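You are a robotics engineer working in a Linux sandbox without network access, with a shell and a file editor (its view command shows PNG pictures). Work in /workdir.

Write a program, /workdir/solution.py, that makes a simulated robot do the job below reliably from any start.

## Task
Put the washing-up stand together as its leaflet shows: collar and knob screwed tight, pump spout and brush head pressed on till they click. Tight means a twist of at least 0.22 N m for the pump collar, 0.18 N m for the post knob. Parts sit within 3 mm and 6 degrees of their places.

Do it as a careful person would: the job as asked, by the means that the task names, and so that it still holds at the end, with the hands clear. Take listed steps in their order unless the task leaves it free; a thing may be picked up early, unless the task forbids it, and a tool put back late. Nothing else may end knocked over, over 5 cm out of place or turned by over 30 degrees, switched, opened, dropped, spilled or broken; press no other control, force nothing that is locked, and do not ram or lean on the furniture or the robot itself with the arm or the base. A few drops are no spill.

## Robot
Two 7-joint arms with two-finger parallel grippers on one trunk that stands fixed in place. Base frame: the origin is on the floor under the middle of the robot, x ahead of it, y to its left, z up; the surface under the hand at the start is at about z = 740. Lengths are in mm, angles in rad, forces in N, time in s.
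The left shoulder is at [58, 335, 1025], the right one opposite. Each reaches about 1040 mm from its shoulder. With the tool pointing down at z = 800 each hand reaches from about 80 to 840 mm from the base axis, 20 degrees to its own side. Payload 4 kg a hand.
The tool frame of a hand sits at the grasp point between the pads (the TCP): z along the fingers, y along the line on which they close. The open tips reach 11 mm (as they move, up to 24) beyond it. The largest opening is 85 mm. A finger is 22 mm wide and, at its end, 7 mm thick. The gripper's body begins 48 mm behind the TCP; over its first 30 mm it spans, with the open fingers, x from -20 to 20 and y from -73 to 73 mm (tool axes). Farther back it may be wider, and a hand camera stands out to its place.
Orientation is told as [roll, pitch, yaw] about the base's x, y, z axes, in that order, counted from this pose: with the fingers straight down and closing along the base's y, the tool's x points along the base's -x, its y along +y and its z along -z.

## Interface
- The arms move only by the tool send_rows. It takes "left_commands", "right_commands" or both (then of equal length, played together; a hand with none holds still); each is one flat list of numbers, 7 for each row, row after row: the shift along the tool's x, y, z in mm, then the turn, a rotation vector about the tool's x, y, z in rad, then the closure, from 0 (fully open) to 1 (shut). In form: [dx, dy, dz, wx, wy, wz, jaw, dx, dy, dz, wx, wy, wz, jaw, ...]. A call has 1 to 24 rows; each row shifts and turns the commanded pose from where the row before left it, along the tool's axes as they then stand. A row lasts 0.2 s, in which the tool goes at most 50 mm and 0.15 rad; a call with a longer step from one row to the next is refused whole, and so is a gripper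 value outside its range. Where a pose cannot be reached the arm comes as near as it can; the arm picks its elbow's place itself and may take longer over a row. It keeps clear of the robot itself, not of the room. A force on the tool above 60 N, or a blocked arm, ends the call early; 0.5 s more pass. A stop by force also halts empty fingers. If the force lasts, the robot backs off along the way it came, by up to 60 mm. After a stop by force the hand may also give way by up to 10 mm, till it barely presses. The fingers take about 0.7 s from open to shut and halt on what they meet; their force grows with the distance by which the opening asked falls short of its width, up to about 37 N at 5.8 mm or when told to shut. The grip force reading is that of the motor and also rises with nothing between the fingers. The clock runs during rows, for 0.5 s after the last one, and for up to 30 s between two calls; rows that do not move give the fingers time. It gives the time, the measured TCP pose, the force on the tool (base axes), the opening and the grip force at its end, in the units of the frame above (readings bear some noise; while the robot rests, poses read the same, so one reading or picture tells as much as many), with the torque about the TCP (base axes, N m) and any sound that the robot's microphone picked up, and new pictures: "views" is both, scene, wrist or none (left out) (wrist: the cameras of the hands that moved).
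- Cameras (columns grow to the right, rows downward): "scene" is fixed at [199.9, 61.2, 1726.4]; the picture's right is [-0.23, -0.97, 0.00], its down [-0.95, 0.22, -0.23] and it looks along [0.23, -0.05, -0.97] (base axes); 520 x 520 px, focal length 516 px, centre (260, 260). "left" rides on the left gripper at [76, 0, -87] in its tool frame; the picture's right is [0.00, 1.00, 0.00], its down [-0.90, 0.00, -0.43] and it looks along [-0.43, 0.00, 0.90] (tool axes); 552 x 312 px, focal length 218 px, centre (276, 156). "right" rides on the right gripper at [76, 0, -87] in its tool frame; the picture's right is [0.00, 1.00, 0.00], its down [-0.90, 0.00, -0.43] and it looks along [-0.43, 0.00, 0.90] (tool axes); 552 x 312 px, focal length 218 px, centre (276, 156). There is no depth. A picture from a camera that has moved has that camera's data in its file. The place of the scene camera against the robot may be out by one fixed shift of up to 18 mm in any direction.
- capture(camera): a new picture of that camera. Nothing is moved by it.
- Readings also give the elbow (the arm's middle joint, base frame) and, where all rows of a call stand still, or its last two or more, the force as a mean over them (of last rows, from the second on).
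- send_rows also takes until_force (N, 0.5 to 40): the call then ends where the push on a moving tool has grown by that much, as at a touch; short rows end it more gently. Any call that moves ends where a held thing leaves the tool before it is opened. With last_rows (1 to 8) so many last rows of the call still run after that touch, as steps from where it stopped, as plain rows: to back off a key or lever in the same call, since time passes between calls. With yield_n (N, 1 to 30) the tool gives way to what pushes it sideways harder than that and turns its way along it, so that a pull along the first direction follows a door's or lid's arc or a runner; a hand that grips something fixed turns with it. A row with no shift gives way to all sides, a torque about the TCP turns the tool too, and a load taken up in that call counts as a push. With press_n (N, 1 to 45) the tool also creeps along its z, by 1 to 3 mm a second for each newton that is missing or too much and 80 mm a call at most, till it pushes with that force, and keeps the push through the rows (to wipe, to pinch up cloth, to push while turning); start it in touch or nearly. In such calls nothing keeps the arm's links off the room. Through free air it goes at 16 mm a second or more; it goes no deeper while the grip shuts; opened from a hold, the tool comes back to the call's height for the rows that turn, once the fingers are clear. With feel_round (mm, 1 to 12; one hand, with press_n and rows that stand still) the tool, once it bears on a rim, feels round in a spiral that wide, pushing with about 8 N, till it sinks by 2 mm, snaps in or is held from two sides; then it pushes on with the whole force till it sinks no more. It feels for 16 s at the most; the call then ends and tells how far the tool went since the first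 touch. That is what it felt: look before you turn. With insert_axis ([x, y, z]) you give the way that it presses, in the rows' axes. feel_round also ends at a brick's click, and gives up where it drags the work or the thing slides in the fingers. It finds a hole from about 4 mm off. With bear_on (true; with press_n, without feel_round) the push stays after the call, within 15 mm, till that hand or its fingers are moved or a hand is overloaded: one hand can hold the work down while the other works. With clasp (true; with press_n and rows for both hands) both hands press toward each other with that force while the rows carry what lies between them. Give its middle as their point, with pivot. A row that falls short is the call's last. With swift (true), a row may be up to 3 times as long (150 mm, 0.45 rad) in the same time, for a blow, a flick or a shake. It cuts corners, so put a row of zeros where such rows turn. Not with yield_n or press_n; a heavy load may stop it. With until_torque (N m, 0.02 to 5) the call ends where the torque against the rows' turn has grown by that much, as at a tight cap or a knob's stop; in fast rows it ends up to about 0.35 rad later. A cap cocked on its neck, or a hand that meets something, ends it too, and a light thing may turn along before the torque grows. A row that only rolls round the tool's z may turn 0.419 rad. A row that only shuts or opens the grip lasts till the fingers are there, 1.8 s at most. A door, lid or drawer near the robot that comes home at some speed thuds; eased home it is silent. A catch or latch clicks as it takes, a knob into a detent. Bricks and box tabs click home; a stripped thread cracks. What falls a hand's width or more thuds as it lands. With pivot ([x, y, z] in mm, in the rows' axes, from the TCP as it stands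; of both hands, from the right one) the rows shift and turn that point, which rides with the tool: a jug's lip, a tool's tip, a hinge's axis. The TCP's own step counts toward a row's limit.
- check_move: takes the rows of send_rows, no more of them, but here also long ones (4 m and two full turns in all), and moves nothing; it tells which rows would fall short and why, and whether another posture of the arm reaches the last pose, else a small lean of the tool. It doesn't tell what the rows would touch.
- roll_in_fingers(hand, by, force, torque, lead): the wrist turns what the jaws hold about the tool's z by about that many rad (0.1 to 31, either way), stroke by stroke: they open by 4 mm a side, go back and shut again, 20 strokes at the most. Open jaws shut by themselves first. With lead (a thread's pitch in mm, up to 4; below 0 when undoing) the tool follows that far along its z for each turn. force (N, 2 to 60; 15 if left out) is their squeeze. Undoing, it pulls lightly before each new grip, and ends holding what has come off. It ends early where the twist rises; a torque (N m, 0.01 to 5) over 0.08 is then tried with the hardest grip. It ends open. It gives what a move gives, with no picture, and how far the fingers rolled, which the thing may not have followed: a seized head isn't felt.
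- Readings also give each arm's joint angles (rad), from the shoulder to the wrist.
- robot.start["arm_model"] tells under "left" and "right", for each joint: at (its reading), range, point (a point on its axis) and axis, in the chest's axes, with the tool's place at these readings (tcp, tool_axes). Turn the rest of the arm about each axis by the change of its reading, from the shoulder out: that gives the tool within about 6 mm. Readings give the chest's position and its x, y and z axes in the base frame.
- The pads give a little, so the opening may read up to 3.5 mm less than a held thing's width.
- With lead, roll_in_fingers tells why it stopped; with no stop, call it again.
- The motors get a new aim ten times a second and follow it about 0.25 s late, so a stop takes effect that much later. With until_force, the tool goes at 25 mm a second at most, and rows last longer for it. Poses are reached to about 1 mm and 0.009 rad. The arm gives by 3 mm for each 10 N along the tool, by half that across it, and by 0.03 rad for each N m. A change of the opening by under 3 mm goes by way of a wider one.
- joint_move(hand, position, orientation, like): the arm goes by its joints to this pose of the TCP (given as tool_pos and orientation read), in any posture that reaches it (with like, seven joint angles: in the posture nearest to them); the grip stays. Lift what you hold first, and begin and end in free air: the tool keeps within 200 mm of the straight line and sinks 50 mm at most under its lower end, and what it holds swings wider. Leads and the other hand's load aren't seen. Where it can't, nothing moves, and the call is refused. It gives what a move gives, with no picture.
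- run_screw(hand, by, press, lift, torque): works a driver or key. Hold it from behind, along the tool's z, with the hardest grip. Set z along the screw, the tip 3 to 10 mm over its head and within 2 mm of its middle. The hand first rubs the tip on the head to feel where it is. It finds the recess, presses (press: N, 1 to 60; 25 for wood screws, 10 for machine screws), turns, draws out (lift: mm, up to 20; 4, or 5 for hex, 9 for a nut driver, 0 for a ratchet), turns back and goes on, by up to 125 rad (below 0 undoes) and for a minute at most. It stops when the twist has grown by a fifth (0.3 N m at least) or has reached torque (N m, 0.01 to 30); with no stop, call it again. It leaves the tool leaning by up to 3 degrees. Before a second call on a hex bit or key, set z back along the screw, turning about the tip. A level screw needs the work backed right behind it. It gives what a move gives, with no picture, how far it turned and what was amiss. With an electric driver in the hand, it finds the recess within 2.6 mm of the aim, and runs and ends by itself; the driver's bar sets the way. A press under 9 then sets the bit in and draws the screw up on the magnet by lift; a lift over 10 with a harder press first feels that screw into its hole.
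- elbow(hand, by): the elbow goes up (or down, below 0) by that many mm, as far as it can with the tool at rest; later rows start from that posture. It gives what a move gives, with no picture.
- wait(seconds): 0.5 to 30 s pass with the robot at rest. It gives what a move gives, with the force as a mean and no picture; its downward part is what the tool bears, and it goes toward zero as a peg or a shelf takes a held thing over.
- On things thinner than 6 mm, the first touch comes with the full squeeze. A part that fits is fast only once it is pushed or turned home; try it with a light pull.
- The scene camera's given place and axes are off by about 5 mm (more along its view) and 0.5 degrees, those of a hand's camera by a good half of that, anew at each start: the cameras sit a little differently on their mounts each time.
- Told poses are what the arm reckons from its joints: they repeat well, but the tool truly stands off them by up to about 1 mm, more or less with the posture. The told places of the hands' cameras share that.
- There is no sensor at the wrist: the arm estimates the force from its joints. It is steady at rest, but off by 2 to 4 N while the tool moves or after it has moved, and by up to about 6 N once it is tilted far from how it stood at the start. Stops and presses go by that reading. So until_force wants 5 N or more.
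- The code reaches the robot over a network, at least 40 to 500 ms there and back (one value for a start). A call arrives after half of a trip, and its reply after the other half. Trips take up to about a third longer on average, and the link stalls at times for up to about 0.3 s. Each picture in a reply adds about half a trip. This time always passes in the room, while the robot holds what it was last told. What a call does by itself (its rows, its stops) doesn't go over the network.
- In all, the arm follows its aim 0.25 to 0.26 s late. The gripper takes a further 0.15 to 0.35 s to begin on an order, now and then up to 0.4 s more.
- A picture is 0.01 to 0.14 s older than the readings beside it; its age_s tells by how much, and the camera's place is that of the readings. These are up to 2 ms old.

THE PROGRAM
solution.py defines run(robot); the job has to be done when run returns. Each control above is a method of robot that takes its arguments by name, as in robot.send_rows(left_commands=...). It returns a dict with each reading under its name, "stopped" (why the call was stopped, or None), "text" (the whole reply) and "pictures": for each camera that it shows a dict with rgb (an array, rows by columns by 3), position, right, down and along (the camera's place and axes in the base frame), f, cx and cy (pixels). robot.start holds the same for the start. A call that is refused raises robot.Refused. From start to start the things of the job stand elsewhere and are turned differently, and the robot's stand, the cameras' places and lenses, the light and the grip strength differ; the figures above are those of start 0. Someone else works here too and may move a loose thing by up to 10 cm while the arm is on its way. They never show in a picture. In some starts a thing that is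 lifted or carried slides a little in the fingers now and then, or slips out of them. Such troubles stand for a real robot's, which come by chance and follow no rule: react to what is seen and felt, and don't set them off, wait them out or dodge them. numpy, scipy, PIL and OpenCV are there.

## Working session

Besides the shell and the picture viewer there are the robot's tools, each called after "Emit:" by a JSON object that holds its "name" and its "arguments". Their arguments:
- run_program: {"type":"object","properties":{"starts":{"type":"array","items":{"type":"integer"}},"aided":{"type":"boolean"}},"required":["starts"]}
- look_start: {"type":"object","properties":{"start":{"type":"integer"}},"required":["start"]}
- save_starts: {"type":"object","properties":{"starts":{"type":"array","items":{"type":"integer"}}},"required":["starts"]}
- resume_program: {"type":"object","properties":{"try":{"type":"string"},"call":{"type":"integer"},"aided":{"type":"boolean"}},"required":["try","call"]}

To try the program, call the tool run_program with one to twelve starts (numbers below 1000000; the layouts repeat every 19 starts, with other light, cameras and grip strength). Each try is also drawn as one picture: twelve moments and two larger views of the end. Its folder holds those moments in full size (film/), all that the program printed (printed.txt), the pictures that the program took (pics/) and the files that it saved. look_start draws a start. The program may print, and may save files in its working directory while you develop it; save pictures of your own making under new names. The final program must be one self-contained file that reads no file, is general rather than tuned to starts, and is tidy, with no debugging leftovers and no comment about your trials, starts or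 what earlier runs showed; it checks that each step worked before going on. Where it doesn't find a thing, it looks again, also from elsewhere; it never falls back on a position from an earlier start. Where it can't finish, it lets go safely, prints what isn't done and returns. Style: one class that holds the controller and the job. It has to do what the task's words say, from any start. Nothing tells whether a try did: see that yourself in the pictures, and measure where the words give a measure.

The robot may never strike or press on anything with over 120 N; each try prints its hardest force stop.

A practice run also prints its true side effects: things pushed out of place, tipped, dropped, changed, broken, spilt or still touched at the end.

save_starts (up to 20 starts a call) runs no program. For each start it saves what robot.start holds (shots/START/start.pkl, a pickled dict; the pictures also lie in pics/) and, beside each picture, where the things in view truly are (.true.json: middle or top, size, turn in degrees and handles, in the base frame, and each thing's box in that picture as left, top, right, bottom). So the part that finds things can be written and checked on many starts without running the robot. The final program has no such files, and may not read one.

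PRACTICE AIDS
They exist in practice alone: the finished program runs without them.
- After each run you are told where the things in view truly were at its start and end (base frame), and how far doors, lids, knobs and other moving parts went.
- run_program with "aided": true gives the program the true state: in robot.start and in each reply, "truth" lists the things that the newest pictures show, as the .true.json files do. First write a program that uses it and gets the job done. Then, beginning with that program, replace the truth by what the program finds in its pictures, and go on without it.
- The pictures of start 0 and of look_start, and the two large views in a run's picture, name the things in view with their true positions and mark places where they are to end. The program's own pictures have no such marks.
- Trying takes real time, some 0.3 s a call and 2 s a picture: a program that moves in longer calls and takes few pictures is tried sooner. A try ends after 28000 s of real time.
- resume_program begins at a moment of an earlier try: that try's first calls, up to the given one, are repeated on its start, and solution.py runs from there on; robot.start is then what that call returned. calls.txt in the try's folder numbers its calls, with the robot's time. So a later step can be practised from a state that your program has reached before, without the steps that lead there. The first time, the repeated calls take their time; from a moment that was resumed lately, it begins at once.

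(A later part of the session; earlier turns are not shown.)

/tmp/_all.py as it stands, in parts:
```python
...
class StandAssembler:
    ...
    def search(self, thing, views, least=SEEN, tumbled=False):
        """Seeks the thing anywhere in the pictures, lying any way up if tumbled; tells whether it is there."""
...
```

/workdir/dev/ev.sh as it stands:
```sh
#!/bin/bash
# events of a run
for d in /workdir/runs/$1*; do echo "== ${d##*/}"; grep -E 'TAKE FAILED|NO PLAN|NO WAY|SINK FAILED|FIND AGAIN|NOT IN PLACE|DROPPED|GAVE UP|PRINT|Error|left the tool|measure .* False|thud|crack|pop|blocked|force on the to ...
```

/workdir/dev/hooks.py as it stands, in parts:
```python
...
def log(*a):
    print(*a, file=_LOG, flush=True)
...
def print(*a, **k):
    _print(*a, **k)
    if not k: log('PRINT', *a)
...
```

```bash
cd /workdir && for s in 201 202 205 207 209 215; do dev/ev.sh 029_start$s 170 40; done
```

```text
== 029_start201
SINK FAILED flask at [597.4 159.5 803.3] y88.9 l0.4 | err [-1.6 0.5 3.3] y-1.0 l2
DROPPED pot [475.0, -47.0, 761.0] tilt 0 from [578. -16. 788.]
FIND AGAIN pot at [578.3 -15.6 808.7] y13.4 l0.2 | err [103.3 31.4 47.7] y90.0 l0
DROPPED spout [447.0, 369.0, 749.0] tilt 90 from [595. 159. 898.]
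FIND AGAIN spout at [583.3 159.1 910. ] y-89.8 l0.2 | err [ 136.3 -209.9 161. ] y-33.0 l90
#514 1200s l heard: thud
DROPPED head [340.0, 1.0, 761.0] tilt 89 from [552. -41. 902.]
FIND AGAIN head at [551.7 -41. 920.4] y25.1 l0.2 | err [211.7 -42. 159.4] y180.0 l89
DROPPED bar [645.0, 74.0, 929.0] tilt 0 from [645. 73. 962.]
FIND AGAIN bar at [644.5 73.4 975.2] y89.9 l0.3 | err [-0.5 -0.6 46.2] y-90.0 l0
NO PLAN bar 11s at [644.2 74.6 914.7] y90.2 l178.1 | err [ -0.8 0.6 -14.3] y-90.0 l0
FIND AGAIN bar at [644.2 74.6 914.7] y90.2 l178.1 | err [ -0.8 0.6 -14.3] y-90.0 l0
NO PLAN bar 11s at [644.4 74.6 915.1] y90.2 l178.0 | err [ -0.6 0.6 -13.9] y-90.0 l0
FIND AGAIN bar at [644.4 74.6 915.1] y90.2 l178.0 | err [ -0.6 0.6 -13.9] y-90.0 l0
NO PLAN bar 7s at [644.3 74.5 914.4] y-89.8 l178.4 | err [ -0.7 0.5 -14.6] y-90.0 l0
FIND AGAIN bar at [644.3 74.5 914.4] y-89.8 l178.4 | err [ -0.7 0.5 -14.6] y-90.0 l0
NO PLAN bar 6s at [644.3 74.5 914.8] y-89.9 l178.2 | err [ -0.7 0.5 -14.2] y-90.0 l0
GAVE UP bar neither hand can bring the bar to its place
PRINT The stand is assembled.
== 029_start202
DROPPED flask [635.0, 1.0, 787.0] tilt 0 from [599. 56. 789.]
FIND AGAIN flask at [598.9 56.3 836.3] y132.7 l0.1 | err [-36.1 55.3 49.3] y-79.0 l0
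DROPPED pot [487.0, -53.0, 787.0] tilt 0 from [511. -29. 789.]
FIND AGAIN pot at [510.7 -28.9 809.6] y28.9 l0.2 | err [23.7 24.1 22.6] y110.0 l0
#396 876s l heard: thud
DROPPED spout [500.0, 359.0, 749.0] tilt 90 from [518. 140. 899.]
FIND AGAIN spout at [505.6 140.3 911.5] y-91.8 l0.2 | err [ 5.6 -218.7 162.5] y-2.0 l90
DROPPED post [563.0, 55.0, 843.0] tilt 0 from [562. 55. 788.]
FIND AGAIN post at [562.4 55. 884.6] y178.9 l0.1 | err [-0.6 -0. 41.6] y-1.0 l0
FIND AGAIN post at [524.4 43.3 755.8] y82.3 l93.8 | err [ 143.4 563.3 -345.2] y-90.0 l0
NO PLAN post 0s at [482. 92.1 755.2] y-88.1 l87.6 | err [ 102. 612.1 -345.8] y-90.0 l1
FIND AGAIN post at [482. 92.1 755.2] y-88.1 l87.6 | err [ 102. 612.1 -345.8] y-90.0 l1
#775 1828s r heard: thud
#776 1832s l heard: thud
FIND AGAIN post at [378.7 -30.1 761.7] y39.9 l84.7 | err [165.7 500.9 753.7] y166.0 l90
TAKE FAILED post
NO PLAN post 0s at [263.3 -70.3 774.8] y-96.4 l77.4 | err [ 50.3 460.7 766.8] y166.0 l90
FIND AGAIN post at [263.3 -70.3 774.8] y-96.4 l77.4 | err [ 50.3 460.7 766.8] y166.0 l90
measure post False [200, 201] 0.06[ 0.4 2.4 -0. ] 0.07[ 0.6 4.5 -0. ] at [ 675. -244. 747.8] y117.3 l90.0 | err [462. 287. 739.8] y166.0 l90
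FIND AGAIN post at [ 675. -244. 747.8] y117.3 l90.0 | err [462. 287. 739.8] y166.0 l90
NO PLAN post 0s at [520.4 78. 763.3] y-91.7 l93.5 | err [307.4 609. 755.3] y166.0 l90
GAVE UP post neither hand can bring the post to its place
PRINT The stand is assembled.
== 029_start205
FIND AGAIN flask at [530.7 343.7 787. ] y154.8 l0.0 | err [ 17.7 -94.3 -0. ] y-116.0 l0
TAKE FAILED flask
DROPPED flask [477.0, 13.0, 813.0] tilt 0 from [474. -32. 789.]
FIND AGAIN flask at [473.9 -32.2 835.6] y79.4 l0.3 | err [ -3.1 -45.2 22.6] y-101.0 l0
DROPPED handle [347.0, 131.0, 754.0] tilt 93 from [449. 81. 818.]
FIND AGAIN handle at [448.7 80.8 878.4] y20.0 l0.2 | err [101.7 -50.2 124.4] y93.0 l93
#430 856s l stopped in row 11 (left hand): the held thing left the tool; the commanded pose is now the measured one
FIND AGAIN handle at [418.1 179. 877.8] y-23.1 l0.3 | err [ 63.1 -176. 123.8] y-51.0 l93
DROPPED post [440.0, 63.0, 863.0] tilt 1 from [441. 61. 788.]
FIND AGAIN post at [441.7 61.4 884.7] y169.8 l0.2 | err [ 1.7 -1.6 21.7] y-10.0 l1
#882 1843s r heard: thud
DROPPED bar [379.0, 3.0, 753.0] tilt 0 from [442. 60. 961.]
FIND AGAIN bar at [442.5 60.3 974.3] y79.6 l0.3 | err [ 63.5 57.3 221.3] y-91.0 l0
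#957 2004s l heard: thud
 #958 wait heard: thud
DROPPED knob [994.0, -72.0, 14.0] tilt 90 from [443. 60. 962.]
FIND AGAIN knob at [442.7 60. 971.7] y-100.5 l0.1 | err [-551.3 132. 957.7] y166.0 l90
NO PLAN knob 0s at [170.5 433.5 753. ] y34.8 l90.0 | err [-823.5 505.5 739. ] y166.0 l90
FIND AGAIN knob at [170.5 433.5 753. ] y34.8 l90.0 | err [-823.5 505.5 739. ] y166.0 l90
NO PLAN knob 0s at [154.7 444.5 753. ] y-80.4 l90.0 | err [-839.3 516.5 739. ] y166.0 l90
FIND AGAIN knob at [154.7 444.5 753. ] y-80.4 l90.0 | err [-839.3 516.5 739. ] y166.0 l90
NO PLAN knob 0s at [427.2 88.6 754.5] y-75.5 l104.0 | err [-566.8 160.6 740.5] y166.0 l90
FIND AGAIN knob at [427.2 88.6 754.5] y-75.5 l104.0 | err [-566.8 160.6 740.5] y166.0 l90
NO PLAN knob 0s at [125.2 336.1 757.2] y-6.1 l71.6 | err [-868.8 408.1 743.2] y166.0 l90
GAVE UP knob neither hand can bring the knob to its place
PRINT The stand is assembled.
== 029_start207
DROPPED grid [355.0, 119.0, 748.0] tilt 0 from [420. 104. 788.]
FIND AGAIN grid at [420.3 103.6 795.8] y82.7 l0.0 | err [ 65.3 -15.4 47.8] y42.0 l0
FIND AGAIN knob at [359.6 62.9 749.5] y20.9 l0.0 | err [-4.4 7.9 0.5] y165.0 l0
TAKE FAILED grid
DROPPED insert [458.0, 196.0, 822.0] tilt 0 from [458. 197. 868.]
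FIND AGAIN insert at [458. 196.9 922.1] y16.4 l0.3 | err [ 0. 0.9 100.1] y-151.0 l0
NO PLAN insert 1s at [424. 48.1 776.6] y-80.5 l82.0 | err [ -34. -147.9 -45.4] y-151.0 l0
FIND AGAIN insert at [424. 48.1 776.6] y-80.5 l82.0 | err [ -34. -147.9 -45.4] y-151.0 l0
FIND AGAIN insert at [455.2 207.8 871.5] y-64.5 l161.0 | err [-3.8 9.8 49.5] y-145.0 l0
TAKE FAILED insert
FIND AGAIN insert at [675.7 -53.1 760.7] y-100.0 l81.2 | err [ 216.7 -251.1 -61.3] y-145.0 l0
TAKE FAILED insert
NO WAY right [ 880. -417. 808.] 31 namespace(reach=np.float64(694.3733992276616), heading=np.float64(-0.21903380510397324), crossing=np.float64(-0.08397965738654473), be
FIND AGAIN insert at [ 916. -442. 750.6] y102.0 l82.0 | err [ 457. -640. -71.4] y-145.0 l0
FIND AGAIN insert at [ 894.9 -412.3 801.7] y-161.2 l60.1 | err [ 435.9 -610.3 -20.3] y-145.0 l0
TAKE FAILED insert
FIND AGAIN insert at [ 658.2 -327.6 753.3] y89.3 l94.1 | err [ 199.2 -525.6 -68.7] y-145.0 l0
FIND AGAIN insert at [418.4 183.4 776.6] y-75.3 l82.0 | err [-40.6 -13.6 -45.4] y-140.0 l0
NO PLAN insert 1s at [417.6 186.5 776.6] y85.8 l82.0 | err [-41.4 -10.5 -45.4] y-140.0 l0
GAVE UP insert neither hand can bring the insert to its place
#873 2352s r heard: thud
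DROPPED handle [413.0, -97.0, 754.0] tilt 93 from [445. -72. 838.]
FIND AGAIN handle at [444.9 -72.8 898.3] y37.0 l0.3 | err [ 31.9 24.2 144.3] y-125.0 l93
#1107 2813s l heard: thud
DROPPED bar [372.0, 91.0, 773.0] tilt 18 from [506. 114. 963.]
FIND AGAIN bar at [506.2 113.7 975.6] y90.8 l0.4 | err [134.2 22.7 202.6] y35.0 l18
NO PLAN bar 5s at [430.6 130.8 774.9] y33.8 l165.0 | err [58.6 39.8 1.9] y35.0 l18
FIND AGAIN bar at [430.6 130.8 774.9] y33.8 l165.0 | err [58.6 39.8 1.9] y35.0 l18
FIND AGAIN insert at [417.6 186.5 776.6] y85.8 l82.0 | err [-39.4 -10.5 -45.4] y-139.0 l0
TAKE FAILED knob
PRINT The stand is assembled.
== 029_start209
DROPPED flask [494.0, 139.0, 804.0] tilt 14 from [505. 140. 789.]
FIND AGAIN flask at [504.8 140. 835.7] y90.4 l0.2 | err [10.8 1. 31.7] y-180.0 l14
FIND AGAIN flask at [ 634.1 -115.3 787. ] y-13.1 l180.0 | err [ 224.1 -484.3 -420. ] y180.0 l14
GAVE UP flask the flask is not to be seen
NO PLAN pot 1s at [ 626.6 -130.6 761. ] y-14.4 l0.0 | err [ 0.6 0.4 -0. ] y124.0 l0
FIND AGAIN pot at [ 626.6 -130.6 761. ] y-14.4 l0.0 | err [ 0.6 0.4 -0. ] y124.0 l0
#356 937s l heard: thud
NO PLAN pot 1s at [904.4 -62.3 761. ] y-28.6 l0.0 | err [278.4 68.7 -0. ] y124.0 l0
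FIND AGAIN pot at [904.4 -62.3 761. ] y-28.6 l0.0 | err [278.4 68.7 -0. ] y124.0 l0
FIND AGAIN pot at [584.2 424. 762.8] y17.7 l90.0 | err [-41.8 555. 1.8] y124.0 l0
TAKE FAILED pot
FIND AGAIN pot at [610.5 400.5 822.1] y-126.7 l121.5 | err [-15.5 531.5 61.1] y124.0 l0
TAKE FAILED pot
FIND AGAIN pot at [611.9 396.2 808.6] y51.5 l75.0 | err [-14.1 527.2 47.6] y124.0 l0
TAKE FAILED pot
FIND AGAIN pot at [616.3 415.1 762.8] y44.6 l90.0 | err [ -9.7 546.1 1.8] y124.0 l0
TAKE FAILED pot
measure pot False [116, 117] 0.32[ 5.5 1.9 -0.1] 0.36[3.9 0.6 0. ] at [616.3 415. 762.8] y44.4 l90.0 | err [ -9.7 546. 1.8] y124.0 l0
FIND AGAIN pot at [616.3 415. 762.8] y44.4 l90.0 | err [ -9.7 546. 1.8] y124.0 l0
measure pot False [121, 122] 0.31[ 1.1 1.2 -0. ] 0.38[1.9 2.9 0. ] at [616.4 414.8 762.8] y44.6 l90.0 | err [ -9.6 545.8 1.8] y124.0 l0
FIND AGAIN pot at [616.4 414.8 762.8] y44.6 l90.0 | err [ -9.6 545.8 1.8] y124.0 l0
measure pot False [126, 127] 0.31[ 0.2 -3.8 -0.1] 0.31[ 0.1 -3.9 -0. ] at [618.1 416.8 811.5] y45.7 l88.2 | err [ -7.9 547.8 50.5] y124.0 l0
FIND AGAIN pot at [618.1 416.8 811.5] y45.7 l88.2 | err [ -7.9 547.8 50.5] y124.0 l0
measure pot False [131, 132] 0.30[0.4 0.6 0.1] 0.38[-0.8 -0.5 0. ] at [618.7 416.7 811.8] y45.9 l88.2 | err [ -7.3 547.7 50.8] y124.0 l0
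FIND AGAIN pot at [618.7 416.7 811.8] y45.9 l88.2 | err [ -7.3 547.7 50.8] y124.0 l0
measure pot False [136, 137] 0.33[-0.6 -1.6 0. ] 0.40[ 0.3 -0.6 0. ] at [618.5 416.7 811.3] y45.8 l88.4 | err [ -7.5 547.7 50.3] y124.0 l0
FIND AGAIN pot at [618.5 416.7 811.3] y45.8 l88.4 | err [ -7.5 547.7 50.3] y124.0 l0
measure pot False [141, 142] 0.31[-0.8 -2. 0. ] 0.30[ 0.1 -2.1 0. ] at [618.2 416.8 812. ] y46.1 l88.2 | err [ -7.8 547.8 51. ] y124.0 l0
FIND AGAIN pot at [618.2 416.8 812. ] y46.1 l88.2 | err [ -7.8 547.8 51. ] y124.0 l0
FIND AGAIN pot at [618.3 416.7 811.5] y45.9 l88.3 | err [ -7.7 547.7 50.5] y124.0 l0
measure pot False [150, 151] 0.19[-0.2 6.4 0. ] 0.17[ 3. 1.6 -0. ] at [616.2 403. 804.8] y-128.5 l130.2 | err [ -9.8 534. 43.8] y124.0 l0
FIND AGAIN pot at [616.2 403. 804.8] y-128.5 l130.2 | err [ -9.8 534. 43.8] y124.0 l0
measure pot False [155, 156] 0.32[ 2.7 5.1 -0. ] 0.37[2.6 2.5 0.1] at [616.4 414.9 762.8] y44.9 l90.0 | err [ -9.6 545.9 1.8] y124.0 l0
FIND AGAIN pot at [616.4 414.9 762.8] y44.9 l90.0 | err [ -9.6 545.9 1.8] y124.0 l0
measure pot False [160, 161] 0.33[ 1.7 0.1 -0. ] 0.37[ 0.8 -1.1 0. ] at [618.3 416.9 811.1] y44.7 l88.4 | err [ -7.7 547.9 50.1] y124.0 l0
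FIND AGAIN pot at [618.3 416.9 811.1] y44.7 l88.4 | err [ -7.7 547.9 50.1] y124.0 l0
measure pot False [165, 166] 0.33[ 1.1 -1.6 0. ] 0.40[ 1.5 0.2 -0.1] at [618.3 417. 809.7] y45.0 l88.3 | err [ -7.7 548. 48.7] y124.0 l0
FIND AGAIN pot at [618.3 417. 809.7] y45.0 l88.3 | err [ -7.7 548. 48.7] y124.0 l0
measure pot False [170, 171] 0.30[-0.8 -3.2 -0. ] 0.31[-0.8 -3.7 -0. ] at [618.4 417. 811.1] y45.7 l88.3 | err [ -7.6 548. 50.1] y124.0 l0
FIND AGAIN pot at [618.4 417. 811.1] y45.7 l88.3 | err [ -7.6 548. 50.1] y124.0 l0
== 029_start215
DROPPED flask [438.0, 129.0, 812.0] tilt 7 from [422. 128. 789.]
FIND AGAIN flask at [421.6 128.6 836.4] y88.5 l0.4 | err [-16.4 -0.4 24.4] y91.0 l7
#117 256s l heard: thud
FIND AGAIN flask at [426.3 7.9 813.9] y168.7 l1.3 | err [ 2.3 21.9 21.9] y-163.0 l90
TAKE FAILED flask
#451 883s r heard: thud
DROPPED collar [326.0, 134.0, 748.0] tilt 0 from [399. 130. 899.]
FIND AGAIN collar at [399. 129.8 906.7] y34.4 l0.2 | err [ 73. -4.2 158.7] y179.0 l0
DROPPED spout [110.0, 298.0, 759.0] tilt 91 from [422. 130. 897.]
FIND AGAIN spout at [410.1 130.1 909.4] y-91.4 l0.5 | err [ 300.1 -167.9 150.4] y-69.0 l91
NO PLAN spout 0s at [423.4 161.3 750.3] y78.9 l112.7 | err [ 313.4 -137.7 -7.7] y-72.0 l91
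FIND AGAIN spout at [423.4 161.3 750.3] y78.9 l112.7 | err [ 313.4 -137.7 -7.7] y-72.0 l91
NO PLAN spout 0s at [470.8 160.9 749.2] y-86.5 l90.0 | err [ 361.8 -140.1 -7.8] y-75.0 l90
FIND AGAIN spout at [470.8 160.9 749.2] y-86.5 l90.0 | err [ 361.8 -140.1 -7.8] y-75.0 l90
NO PLAN spout 0s at [102. 294.5 749.2] y-115.0 l90.0 | err [-7. -6.5 -7.8] y-75.0 l90
FIND AGAIN spout at [102. 294.5 749.2] y-115.0 l90.0 | err [-7. -6.5 -7.8] y-75.0 l90
NO PLAN spout 0s at [101.8 289.1 748.1] y-83.1 l39.5 | err [ -7.2 -12.9 -7.9] y-75.0 l90
GAVE UP spout neither hand can bring the spout to its place
DROPPED post [466.0, 2.0, 863.0] tilt 0 from [467. 41. 788.]
FIND AGAIN post at [467. 41.3 885.2] y178.7 l0.3 | err [ 1. 39.3 22.2] y-14.0 l0
DROPPED bar [458.0, 1.0, 777.0] tilt 90 from [468. 42. 962.]
FIND AGAIN bar at [468. 42.4 975.2] y88.3 l0.3 | err [ 10. 41.4 198.2] y94.0 l90
NO PLAN bar 0s at [457.2 1. 776.9] y159.0 l90.0 | err [-0.8 0. -0.1] y94.0 l90
FIND AGAIN bar at [457.2 1. 776.9] y159.0 l90.0 | err [-0.8 0. -0.1] y94.0 l90
NO PLAN bar 0s at [457. 1. 776.9] y165.8 l90.0 | err [-1. -0. -0.1] y94.0 l90
FIND AGAIN bar at [457. 1. 776.9] y165.8 l90.0 | err [-1. -0. -0.1] y94.0 l90
NO PLAN bar 1s at [456.9 1. 776.9] y171.2 l90.0 | err [-1.1 -0. -0.1] y94.0 l90
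FIND AGAIN bar at [456.9 1. 776.9] y171.2 l90.0 | err [-1.1 -0. -0.1] y94.0 l90
NO PLAN bar 0s at [457.1 1.1 776.9] y158.2 l90.0 | err [-0.9 0.1 -0.1] y94.0 l90
GAVE UP bar neither hand can bring the bar to its place
PRINT The stand is assembled.
```

```bash
cd /workdir && cat src/c_find.py && cat src/b_fit.py
```

```text
# ------------------------------------------------------ searching the table

CELL, LEVEL = 3.0, 6.0
AREA_CORNER, AREA_CELLS = np.array([120.0, -520.0]), (270, 380)
AREA = np.array([[*AREA_CORNER, TABLE], [*(AREA_CORNER + CELL * np.array(AREA_CELLS)), TABLE]])

# Shade, red against green and yellow against blue, counted from the table's: mean and spread.
COLOURS = {"table": ((0, 0, 0), (0.25, 0.012, 0.015)),
           "beige": ((0.1, 0.07, 0.12), (0.25, 0.015, 0.02)),
           "black": ((-0.88, 0.015, 0.01), (0.2, 0.025, 0.03)),
           "brown": ((-0.72, 0.19, 0.21), (0.22, 0.055, 0.07)),
           "green": ((-0.32, -0.12, 0.055), (0.3, 0.045, 0.03)),
           "paper": ((0.2, 0.05, 0.08), (0.15, 0.015, 0.025)),
           "steel": ((-0.1, 0.035, 0.05), (0.3, 0.016, 0.022)),
           "straw": ((-0.25, 0.14, 0.35), (0.35, 0.03, 0.06)),
           "white": ((0.08, 0.04, 0.06), (0.22, 0.015, 0.02)),
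           "wood": ((-0.4, 0.22, 0.39), (0.25, 0.035, 0.06))}


def tone_of(view):
    mix = np.array([[1 / 3, 1, 0.5], [1 / 3, -1, 0.5], [1 / 3, 0, -1]], np.float32)
    return np.log(cv2.GaussianBlur(view.rgb, (0, 0), 0.7) + 20) @ mix


def table_tone(views):
    """The table's colour as one camera shows it."""
    spots = np.mgrid[250:640:10, -330:400:10, TABLE:TABLE + 1].reshape(3, -1).T
    return np.median(np.concatenate([sample(tone_of(view), project(view, spots)[0][None])[0]
                                     [in_sight(view, spots, [])] for view in views]), axis=0)


def likeness(view, colour):
    """For each pixel, how much it looks like the colour and unlike the table."""
    if colour not in view.likeness:
        tone = tone_of(view) - view.hand.table_tone
        own, table = (np.sum(((tone - mean) / spread) ** 2, axis=2)
                      for mean, spread in (COLOURS[colour], COLOURS["table"]))
        glare = 0.5 * (colour == "steel") * (view.rgb.max(2) > 245)
        view.likeness[colour] = np.maximum(np.exp(-own / 12) * expit((table - own) / 2), glare).astype(np.float32)
    return view.likeness[colour]


def colour_map(views, colour, height):
    """How well the views agree on the colour at each cell of a level plane."""
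    total, count = 0, 0.3
    for view in views:
        back = inverse(camera_of(view))
        plane = np.column_stack([CELL * back[:3, 1], CELL * back[:3, 0], carry(back, [*AREA_CORNER, height])])
        lens = np.array([[view.focal, 0, view.centre[0]], [0, view.focal, view.centre[1]], [0, 0, 1]])
        like, seen = (cv2.warpPerspective(image, lens @ plane, AREA_CELLS[::-1],
                                          flags=cv2.INTER_LINEAR | cv2.WARP_INVERSE_MAP)
                      for image in (likeness(view, colour), view.free))
        rows, columns = np.ogrid[:AREA_CELLS[0], :AREA_CELLS[1]]
        seen *= plane[2, 0] * columns + plane[2, 1] * rows + plane[2, 2] > 30
        total, count = total + like * seen, count + seen
    return total / count


def colour_layers(views, others):
    """A function that maps a colour in a layer above the table, leaving out the room that the others take up."""
    spans = [(other, carry(other.pose, other.cloud)[:, 2]) for other in others]

    @cache
    def layer(colour, level):
        height = TABLE + LEVEL * (level + 0.5)
        return colour_map(views, colour, height) * ~footprint([o for o, z in spans if z.min() < height < z.max()])

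    return layer


def stencil(shape, rest, top):
    """Points that show the resting shape's colours (weights above 0) and points beside it that don't."""
    solids = [s for s in shape if not s.hole]
    outline = carry(rest, corners(solids))
    lo, hi = outline.min(0) - 12, outline.max(0) + 12
    grid = np.moveaxis(np.mgrid[lo[0]:hi[0]:2, lo[1]:hi[1]:2, LEVEL / 2:min(hi[2], top):LEVEL], 0, -1)
    depth = distance(shape, carry(inverse(rest), grid))
    beside = ~ndimage.binary_dilation((depth < 0).any(2), iterations=2)[..., None]
    spots = []
    for sign, chosen in ((1, (depth > -6) & (depth < 0)), (-1, beside & (depth > 4) & (depth < 10))):
        points = np.random.default_rng(0).permutation(grid[chosen])[:70]
        nearest = np.argmin([solid_distance(s, carry(inverse(rest), points)) for s in solids], axis=0)
        spots += [(point, solids[k].colour, sign / len(points)) for point, k in zip(points, nearest)]
    return spots


def likely_poses(thing, rest, layer, region, yaws=None):
    """The poses, with their scores, at which the colours suit the thing best as it rests in the box round region."""
    points, colours, weights = map(np.array, zip(*stencil(thing.shape, rest, 125 if thing.width else 30)))
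    radius = np.hypot(*points.T[:2]).max()
    period = 2 * np.pi if on_side(rest) else thing.symmetry
    if yaws is None:
        yaws = np.linspace(0, period, 1 + int(period / max(5 / radius, 4 * DEG)), endpoint=False)
    pad, grain = int(radius / CELL) + 2, np.array([CELL, CELL, LEVEL])
    cells = np.clip((region - AREA[0]) / grain, 0, np.subtract([*AREA_CELLS, 40], 1)).round().astype(int)
    first, size, levels = cells.min(0), np.ptp(cells, axis=0) + 1, (points[:, 2] / LEVEL).astype(int)
    room = {colour: np.pad([layer(colour, first[2] + level) for level in range(levels.max() + size[2])],
                           [(0, 0), (pad, pad), (pad, pad)]) for colour in set(colours)}
    score = np.zeros((len(yaws), size[2], *size[:2]), np.float32)
    for own, yaw in zip(score, yaws):
        spots = first[:2] + pad + np.round(points @ about_z(yaw)[:2].T / CELL).astype(int)
        for (i, j), level, colour, weight in zip(spots.tolist(), levels, colours, weights.tolist()):
            own += weight * room[colour][level:level + size[2], i:i + size[0], j:j + size[1]]
    found, least = [], max(0.05, 0.45 * score.max())
    while len(found) < (6 if thing.width else 8) and score.max() > least:
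        k, level, i, j = np.unravel_index(score.argmax(), score.shape)
        place = pose(AREA[0] + grain * (first + [i, j, level]), about_z(yaws[k])) @ rest
        found.append(Record(pose=place, belief=score.max()))
        tried = sum(np.linalg.norm(carry(other.pose - place, thing.middle)) < 20 for other in found)
        alike = (np.abs(wrap(yaws - yaws[k], period or 1)) < 50 * DEG) | (tried >= (2 if thing.width else 4))
        score[alike, :, max(i - 5, 0):i + 6, max(j - 5, 0):j + 6] = 0
    spins = ANY_YAW[(ANY_YAW > 0) & (ANY_YAW < period - 0.1)] if thing.width else ()
    return found + [Record(pose=nudged(best.pose, spin * np.eye(6)[5], thing.middle), belief=0)
                    for best in found[:1] for spin in spins]


def colour_support(thing, views, others):
    """How well the thing's visible faces show its colours."""
    total, count = 0, 3
    for view in views:
        frame = place_in(thing, view)
        keep = ~hidden(thing.shape, thing.cloud, carry(inverse(frame), camera_of(view)[:3, 3]))
        keep[keep] = in_sight(view, carry(frame, thing.cloud[keep]), [o for o in others if o.name != thing.name])
        for colour in set(thing.colours[keep]):
            pixels = project(view, carry(frame, thing.cloud[keep & (thing.colours == colour)]))[0]
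            total += sample(cv2.dilate(likeness(view, colour), None), pixels[None]).sum()
            count += len(pixels)
    return total / count


def belief(thing, views, others):
    """From 0 to 1: how well the pictures bear out the thing's pose."""
    return edge_support(thing, views, others) * np.sqrt(min(1.0, colour_support(thing, views, others) / 0.5))


def evidence(thing, found, views, others):
    """How much of the pictures a find explains: unlike belief, it is less for a side with less to show."""
    trial = copy(thing)
    trial.pose = found.pose
    agree, total = edge_tally(trial, views, others)
    return (agree - (SEEN - 0.1) * total) * colour_support(trial, views, others) ** 2


def share_in_sight(thing, view, others):
    return np.mean(in_sight(view, carry(thing.pose, thing.cloud), [o for o in others if o.name != thing.name]))


def refined(thing, views, others, slack):
    """The pose near the thing's present one that suits the pictures best, and the belief in it."""
    starts = [(np.zeros(6), (3, 2, 2))]
    if slack.max() > 4:
        starts.append((np.zeros(6), (7, 4, 2, 2)))
        starts += [(side * hop, (4, 3, 2)) for hop in np.diag(HOPS)[slack > 0.7 * HOPS] for side in (-1, 1)]
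    elif thing.held and slack[2]:
        starts += [(hop, (3, 2, 2)) for hop in SAGS]
    best, trial = Record(belief=-1), copy(thing)

    def better(start, hop, reaches, least=-1):
        trial.slack, trial.pose = slack, nudged(start, hop, thing.middle)
        fit([trial], views, others, reaches)
        score = belief(trial, views, others)
        return Record(belief=score, pose=trial.pose) if score > max(least, best.belief + 0.01) else best

    for k, start in enumerate(starts):
        best = better(thing.pose, *start)
        if k and best.belief > (CERTAIN if thing.held else SURE):
            break
    for straight, hop in product([best], SWIVELS if thing.name == "spout" else ()):
        best = better(straight.pose, hop, (3, 2, 2), straight.belief + CLEARLY_BETTER / 2)
    return best


def polished(thing, found, views, others, slack):
    """A doubtful find, refined again and again for as long as that raises the belief."""
    trial = copy(thing)
    while found.belief < SURE:
        trial.pose, trial.pivot = found.pose, thing.middle
        better = refined(trial, views, others, slack)
        if better.belief < found.belief + 0.02:
            break
        found = better
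    return found


def slid_along(thing, found):
    """Poses along the thing's length, at all of which its long edges fit alike."""
    axis, half = np.eye(3)[thing.size.argmax()], thing.size.max() / 2
    return [Record(pose=found.pose @ pose(way * axis)) for way in np.arange(-half, half, 4)]


def footprint(things):
    """The cells of the table that lie under the things."""
    cells = np.zeros(AREA_CELLS, np.uint8)
    for thing in things:
        spots = (carry(thing.pose, thing.cloud)[:, :2] - AREA_CORNER) / CELL
        cv2.fillConvexPoly(cells, cv2.convexHull(spots[:, ::-1].round().astype(np.int32)), 1)
    return cells > 0


def overlap(thing, other):
    return np.mean(distance(other.shape, carry(inverse(other.pose) @ thing.pose, thing.cloud)) < -1) > 0.1


# ------------------------------------------------------ fitting to pictures

def finger_tip(gap):
    """How far the finger tips reach beyond the TCP at an opening."""
    return 24.3 - 57 + np.sqrt(57 ** 2 - (gap / 2 - 5.5) ** 2)


def finger_shape(gap):
    tip, shape = finger_tip(gap), [box(42, 146, -82, -48)]
    for side in (-1, 1):
        shape += [box(23, 8, -48, tip, at=(0, side * (gap / 2 + 4))),
                  box(23, 16, -48, tip - 6, at=(0, side * (gap / 2 + 8))),
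                  box(40, 34, -60, tip - 38, at=(0, side * (gap / 2 + 17))),
                  box(40, 70 - gap / 2, -60, tip - 54, at=(0, side * (gap / 4 + 35)))]
    return shape


def camera_of(view):
    return view.tool @ view.hand.mount


def project(view, points):
    local = carry(inverse(camera_of(view)), points)
    depth = np.maximum(local[..., 2:], 1.0)
    return view.focal * local[..., :2] / depth + view.centre, local


def sample(image, pixels):
    pixels = pixels.astype(np.float32)
    return cv2.remap(image, pixels[..., 0], pixels[..., 1], cv2.INTER_LINEAR,
                     borderMode=cv2.BORDER_REPLICATE)


def in_sight(view, points, others):
    """Which points lie in the picture, hidden neither by the fingers nor by other things."""
    pixels, local = project(view, points)
    keep = (local[:, 2] > 20) & np.all((pixels > 4) & (pixels < view.size - 5), axis=1)
    eye = camera_of(view)[:3, 3]
    for shape, frame in [(view.fingers, view.tool)] + [(o.shape, place_in(o, view)) for o in others]:
        if keep.any():
            back = inverse(frame)
            keep[keep] = ~hidden(shape, carry(back, points[keep]), carry(back, eye))
    return keep


def place_in(thing, view):
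    """A held thing's pose is counted from the tool, any other from the robot's base."""
    return view.tool @ thing.pose if thing.held else thing.pose


def match_edges(thing, view, others, reach):
    """Seeks a picture edge within reach pixels of each visible model edge point."""
    frame, camera = place_in(thing, view), camera_of(view)
    eye = carry(inverse(frame), camera[:3, 3])
    spacing = 2.5 * max(np.linalg.norm(eye - thing.middle), 60) / view.focal
    model, tangents, line = visible_edges(thing.shape, eye, spacing)
    keep = in_sight(view, carry(frame, model), [o for o in others if o.name != thing.name])
    if keep.sum() < 4:
        return None
    model, tangents, line = model[keep], tangents[keep], line[keep]
    pixels = project(view, carry(frame, model))[0]
    ahead = project(view, carry(frame, model + tangents * spacing / 10))[0] - pixels
    length = np.minimum(np.linalg.norm(ahead, axis=1) * 10 / 2.5, 1)
    ahead = unit(ahead)
    normals = np.column_stack([-ahead[:, 1], ahead[:, 0]])

    apart = pixels[None] - pixels[:, None]
    across = np.abs(np.einsum("ijk,ik->ij", apart, normals))
    beside = ((np.abs(np.einsum("ijk,ik->ij", apart, ahead)) < 4) & (np.abs(ahead @ ahead.T) > 0.85)
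              & (line[None] != line[:, None]))
    room = np.where(beside, across, 99).min(1)

    offsets = np.arange(-2 * round(reach) - 4, 2 * round(reach) + 5) / 2
    scan = pixels[:, None] + offsets[None, :, None] * normals[:, None]
    profile = sum(sample(view.image, scan + side * ahead[:, None]) for side in (-1, 0, 1)) / 3
    slope = 2 * ndimage.gaussian_filter1d(profile, 1.5, axis=1, order=1, mode="nearest")
    strength = np.linalg.norm(slope, axis=2)
    before, middle, after = strength[:, 2:-4], strength[:, 3:-3], strength[:, 4:-2]
    peaks = (middle >= before) & (middle > after)
    merit = peaks * middle / (middle + 12) * np.exp(-0.5 * (offsets[3:-3] / (0.8 * reach)) ** 2)
    rows, best = np.arange(len(model)), merit.argmax(1)
    a, b, c = before[rows, best], middle[rows, best], after[rows, best]
    found = offsets[3:-3][best] + 0.25 * np.clip((c - a) / np.maximum(2 * b - a - c, 1e-6), -1, 1)
    clear = peaks[rows, best] * np.clip((b - view.noise) / (3 * view.noise), 0, 1)
    return Record(thing=thing, view=view, model=model, normals=normals, line=line, miss=found,
                  goal=pixels + found[:, None] * normals, clear=clear,
                  weight=length * np.clip((room - 1) / 3, 0.1, 1))


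def fit(things, views, others=(), reaches=(5, 3, 2, 2), hand=None):
    """Moves the things, and the hand's camera mount if given, till the edges agree.

    A thing's slack gives the spread of its six motions about its present pose:
    three shifts, and three turns about its pivot.
    """
    spread = np.concatenate([t.slack for t in things] + ([MOUNT_SLACK] if hand else []))
    prior, moved = 1 / np.maximum(spread, 1e-6) ** 2, np.zeros(len(spread))
    everything = list(things) + [o for o in others if all(o.name != t.name for t in things)]
    for reach in reaches:
        matches = [(k, match_edges(thing, view, everything, reach))
                   for k, thing in enumerate(things) for view in views]
        for scale in (0.8 * reach, 0.5 * reach, 0.3 * reach, 0.25 * reach):
            normal, pull = np.diag(prior), -prior * moved
            for k, match in matches:
                if match is None:
                    continue
                view, frame = match.view, place_in(match.thing, match.view)
                points, camera = carry(frame, match.model), camera_of(view)
                pixels, local = project(view, points)
                error = np.sum((match.goal - pixels) * match.normals, axis=1)
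                lateral = np.sum(match.normals * local[:, :2], axis=1) / local[:, 2]
                slope = np.column_stack([match.normals, -lateral]) * (view.focal / local[:, 2:])
                slope = slope @ camera[:3, :3].T
                axes = view.tool[:3, :3] if match.thing.held else np.eye(3)
                arm = points - carry(frame, match.thing.pivot)
                columns, index = [slope @ axes, np.cross(arm, slope) @ axes], np.arange(6) + 6 * k
                if hand:
                    axes, arm = view.tool[:3, :3], points - camera[:3, 3]
                    columns += [-slope @ axes, -np.cross(arm, slope) @ axes]
                    index = np.r_[index, np.arange(6) + 6 * len(things)]
                rows = np.hstack(columns)
                weight = match.weight * match.clear / (1 + (error / scale) ** 2) ** 1.5 / EDGE_SPREAD ** 2
                normal[np.ix_(index, index)] += rows.T @ (weight[:, None] * rows)
                pull[index] += rows.T @ (weight * error)
            step = np.linalg.solve(normal, pull)
            moved += step
            for thing, own in zip(things, step.reshape(-1, 6)):
                thing.pose = nudged(thing.pose, own, thing.pivot)
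            if hand:
                hand.mount = nudged(hand.mount, step[-6:], np.zeros(3))


def nudged(frame, step, pivot):
    rot = turn(step[3:]) @ frame[:3, :3]
    return pose(carry(frame, pivot) + step[:3] - rot @ pivot, rot)


def edge_tally(thing, views, others):
    """How much of the thing's visible edges the pictures bear out, and how much there is of them."""
    matches = [m for m in (match_edges(thing, view, others, 2) for view in views) if m]
    return (sum(np.sum(m.weight * m.clear * np.exp(-0.5 * m.miss ** 2)) for m in matches),
            sum(m.weight.sum() for m in matches))


def edge_support(thing, views, others):
    agree, total = edge_tally(thing, views, others)
    return agree / (total + 2)


def make_view(picture, hand, tool, gap):
    rgb = picture["rgb"].astype(np.float32)
    image = rgb @ np.array([[0.577, 1.1, 0.6], [0.577, -1.1, 0.6], [0.577, 0, -1.2]], np.float32)
    slope = np.linalg.norm(ndimage.gaussian_filter(image, (1, 0.85, 0), order=(0, 1, 0)), axis=2)
    fingers = [box(*(s.hi - s.lo + 3)[:2], s.lo[2], s.hi[2] + 1.5, at=(s.hi + s.lo)[:2] / 2)
               for s in finger_shape(gap)]
    view = Record(hand=hand, tool=tool, rgb=rgb, image=image, fingers=fingers, focal=picture["f"],
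                  centre=np.array([picture["cx"], picture["cy"]]) - 0.5, size=np.array(rgb.shape[1::-1]),
                  noise=max(1.0, 1.3 * np.median(slope)), likeness={}, free=np.ones(rgb.shape[:2], np.float32))
    for solid in fingers:
        outline = project(view, carry(tool, corners([solid])))[0]
        cv2.fillConvexPoly(view.free, cv2.convexHull(outline.round().astype(np.int32)), 0)
    return view
```

```bash
cd /workdir && cat > dev/insp.py <<'E'
import re,sys,glob,numpy as np
rows=[]
for f in sorted(glob.glob(f'runs/{sys.argv[1]}*/log.txt')):
    for l in open(f):
        m=re.match(r'search (\w+) (True|False) (\d+)s \[([\d, ]+)\] (.*)',l)
        if not m: continue
        v=eval('['+m[4]+']')
        e=re.search(r' ([\d.]+) at \[(.*?)\] y(\S+) l(\S+) \| err \[(.*?)\] y(\S+) l(\S+)',l)
        if not e: continue
        err=np.linalg.norm(np.array(e[5].split(),float))
        rows.append((f[9:17],m[1],v[0],len(v),float(e[1]),round(err),float(e[4]),e[7]))
good=[r for r in rows if r[5]<7 and r[3]<=3]; bad=[r for r in rows if r[5]>=7 and r[3]<=3]
for n in sorted({r[1] for r in rows}):
    print(n,'good',sorted(r[4] for r in good if r[1]==n)); print('   bad',sorted((r[4],r[5]) for r in bad if r[1]==n)[-9:])
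E
python3 dev/insp.py 029
```

```text
bar good [0.74, 0.8, 0.83, 0.83, 0.83, 0.83, 0.86, 0.86, 0.87, 0.88, 0.89, 0.89, 0.9, 0.92, 0.92]
   bad [(0.79, 15), (0.81, 14), (0.81, 14), (0.82, 14), (0.82, 15), (0.86, 14), (0.87, 14), (0.87, 14), (0.87, 14)]
collar good [0.77, 0.88, 0.9, 0.91]
   bad []
flask good [0.62, 0.69, 0.7, 0.72, 0.74, 0.76, 0.77, 0.78, 0.8, 0.81, 0.81, 0.81, 0.84, 0.85, 0.89]
   bad [(0.38, 572), (0.39, 312), (0.41, 684), (0.47, 263), (0.49, 194), (0.49, 378), (0.52, 290), (0.73, 10), (0.87, 31)]
grid good [0.87, 0.88, 0.89, 0.89, 0.9, 0.91, 0.91, 0.93, 0.93, 0.94]
   bad []
handle good [0.76, 0.76, 0.78, 0.8, 0.8, 0.81, 0.81, 0.81, 0.81, 0.82, 0.83, 0.83, 0.83, 0.84, 0.85, 0.85, 0.85, 0.85, 0.87, 0.87, 0.88, 0.9, 0.92, 0.92, 0.93]
   bad [(0.71, 13)]
head good [0.74, 0.75, 0.76, 0.76, 0.76, 0.77, 0.78, 0.79, 0.79, 0.79, 0.79, 0.8, 0.8, 0.81, 0.82, 0.84, 0.9, 0.91]
   bad []
insert good [0.79, 0.84, 0.84, 0.84]
   bad [(0.55, 51), (0.58, 566), (0.59, 49), (0.59, 72), (0.6, 54), (0.6, 790), (0.68, 50), (0.7, 75), (0.76, 337)]
knob good [0.7, 0.71, 0.73, 0.73, 0.73, 0.74, 0.75, 0.75, 0.77, 0.79, 0.8, 0.81, 0.82, 0.85, 0.9, 0.91]
   bad [(0.5, 1216), (0.54, 1214), (0.61, 946), (0.64, 1123), (0.66, 1124)]
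post good [0.76, 0.77, 0.81, 0.82, 0.91, 0.94]
   bad [(0.57, 993), (0.59, 896), (0.66, 1018), (0.67, 116), (0.79, 921), (0.79, 1023), (0.82, 918), (0.83, 23), (0.86, 710)]
pot good [0.69, 0.75, 0.76, 0.77, 0.8, 0.8, 0.81, 0.81, 0.81, 0.82, 0.82, 0.82, 0.83, 0.84, 0.84]
   bad [(0.66, 550), (0.67, 550), (0.67, 550), (0.67, 550), (0.67, 550), (0.67, 550), (0.67, 550), (0.68, 550), (0.69, 548)]
spout good [0.71, 0.75, 0.75, 0.79, 0.8, 0.8, 0.82, 0.82, 0.83, 0.85, 0.88, 0.88, 0.9]
   bad [(0.44, 370), (0.61, 388), (0.64, 12), (0.71, 371), (0.72, 17), (0.73, 342)]
```

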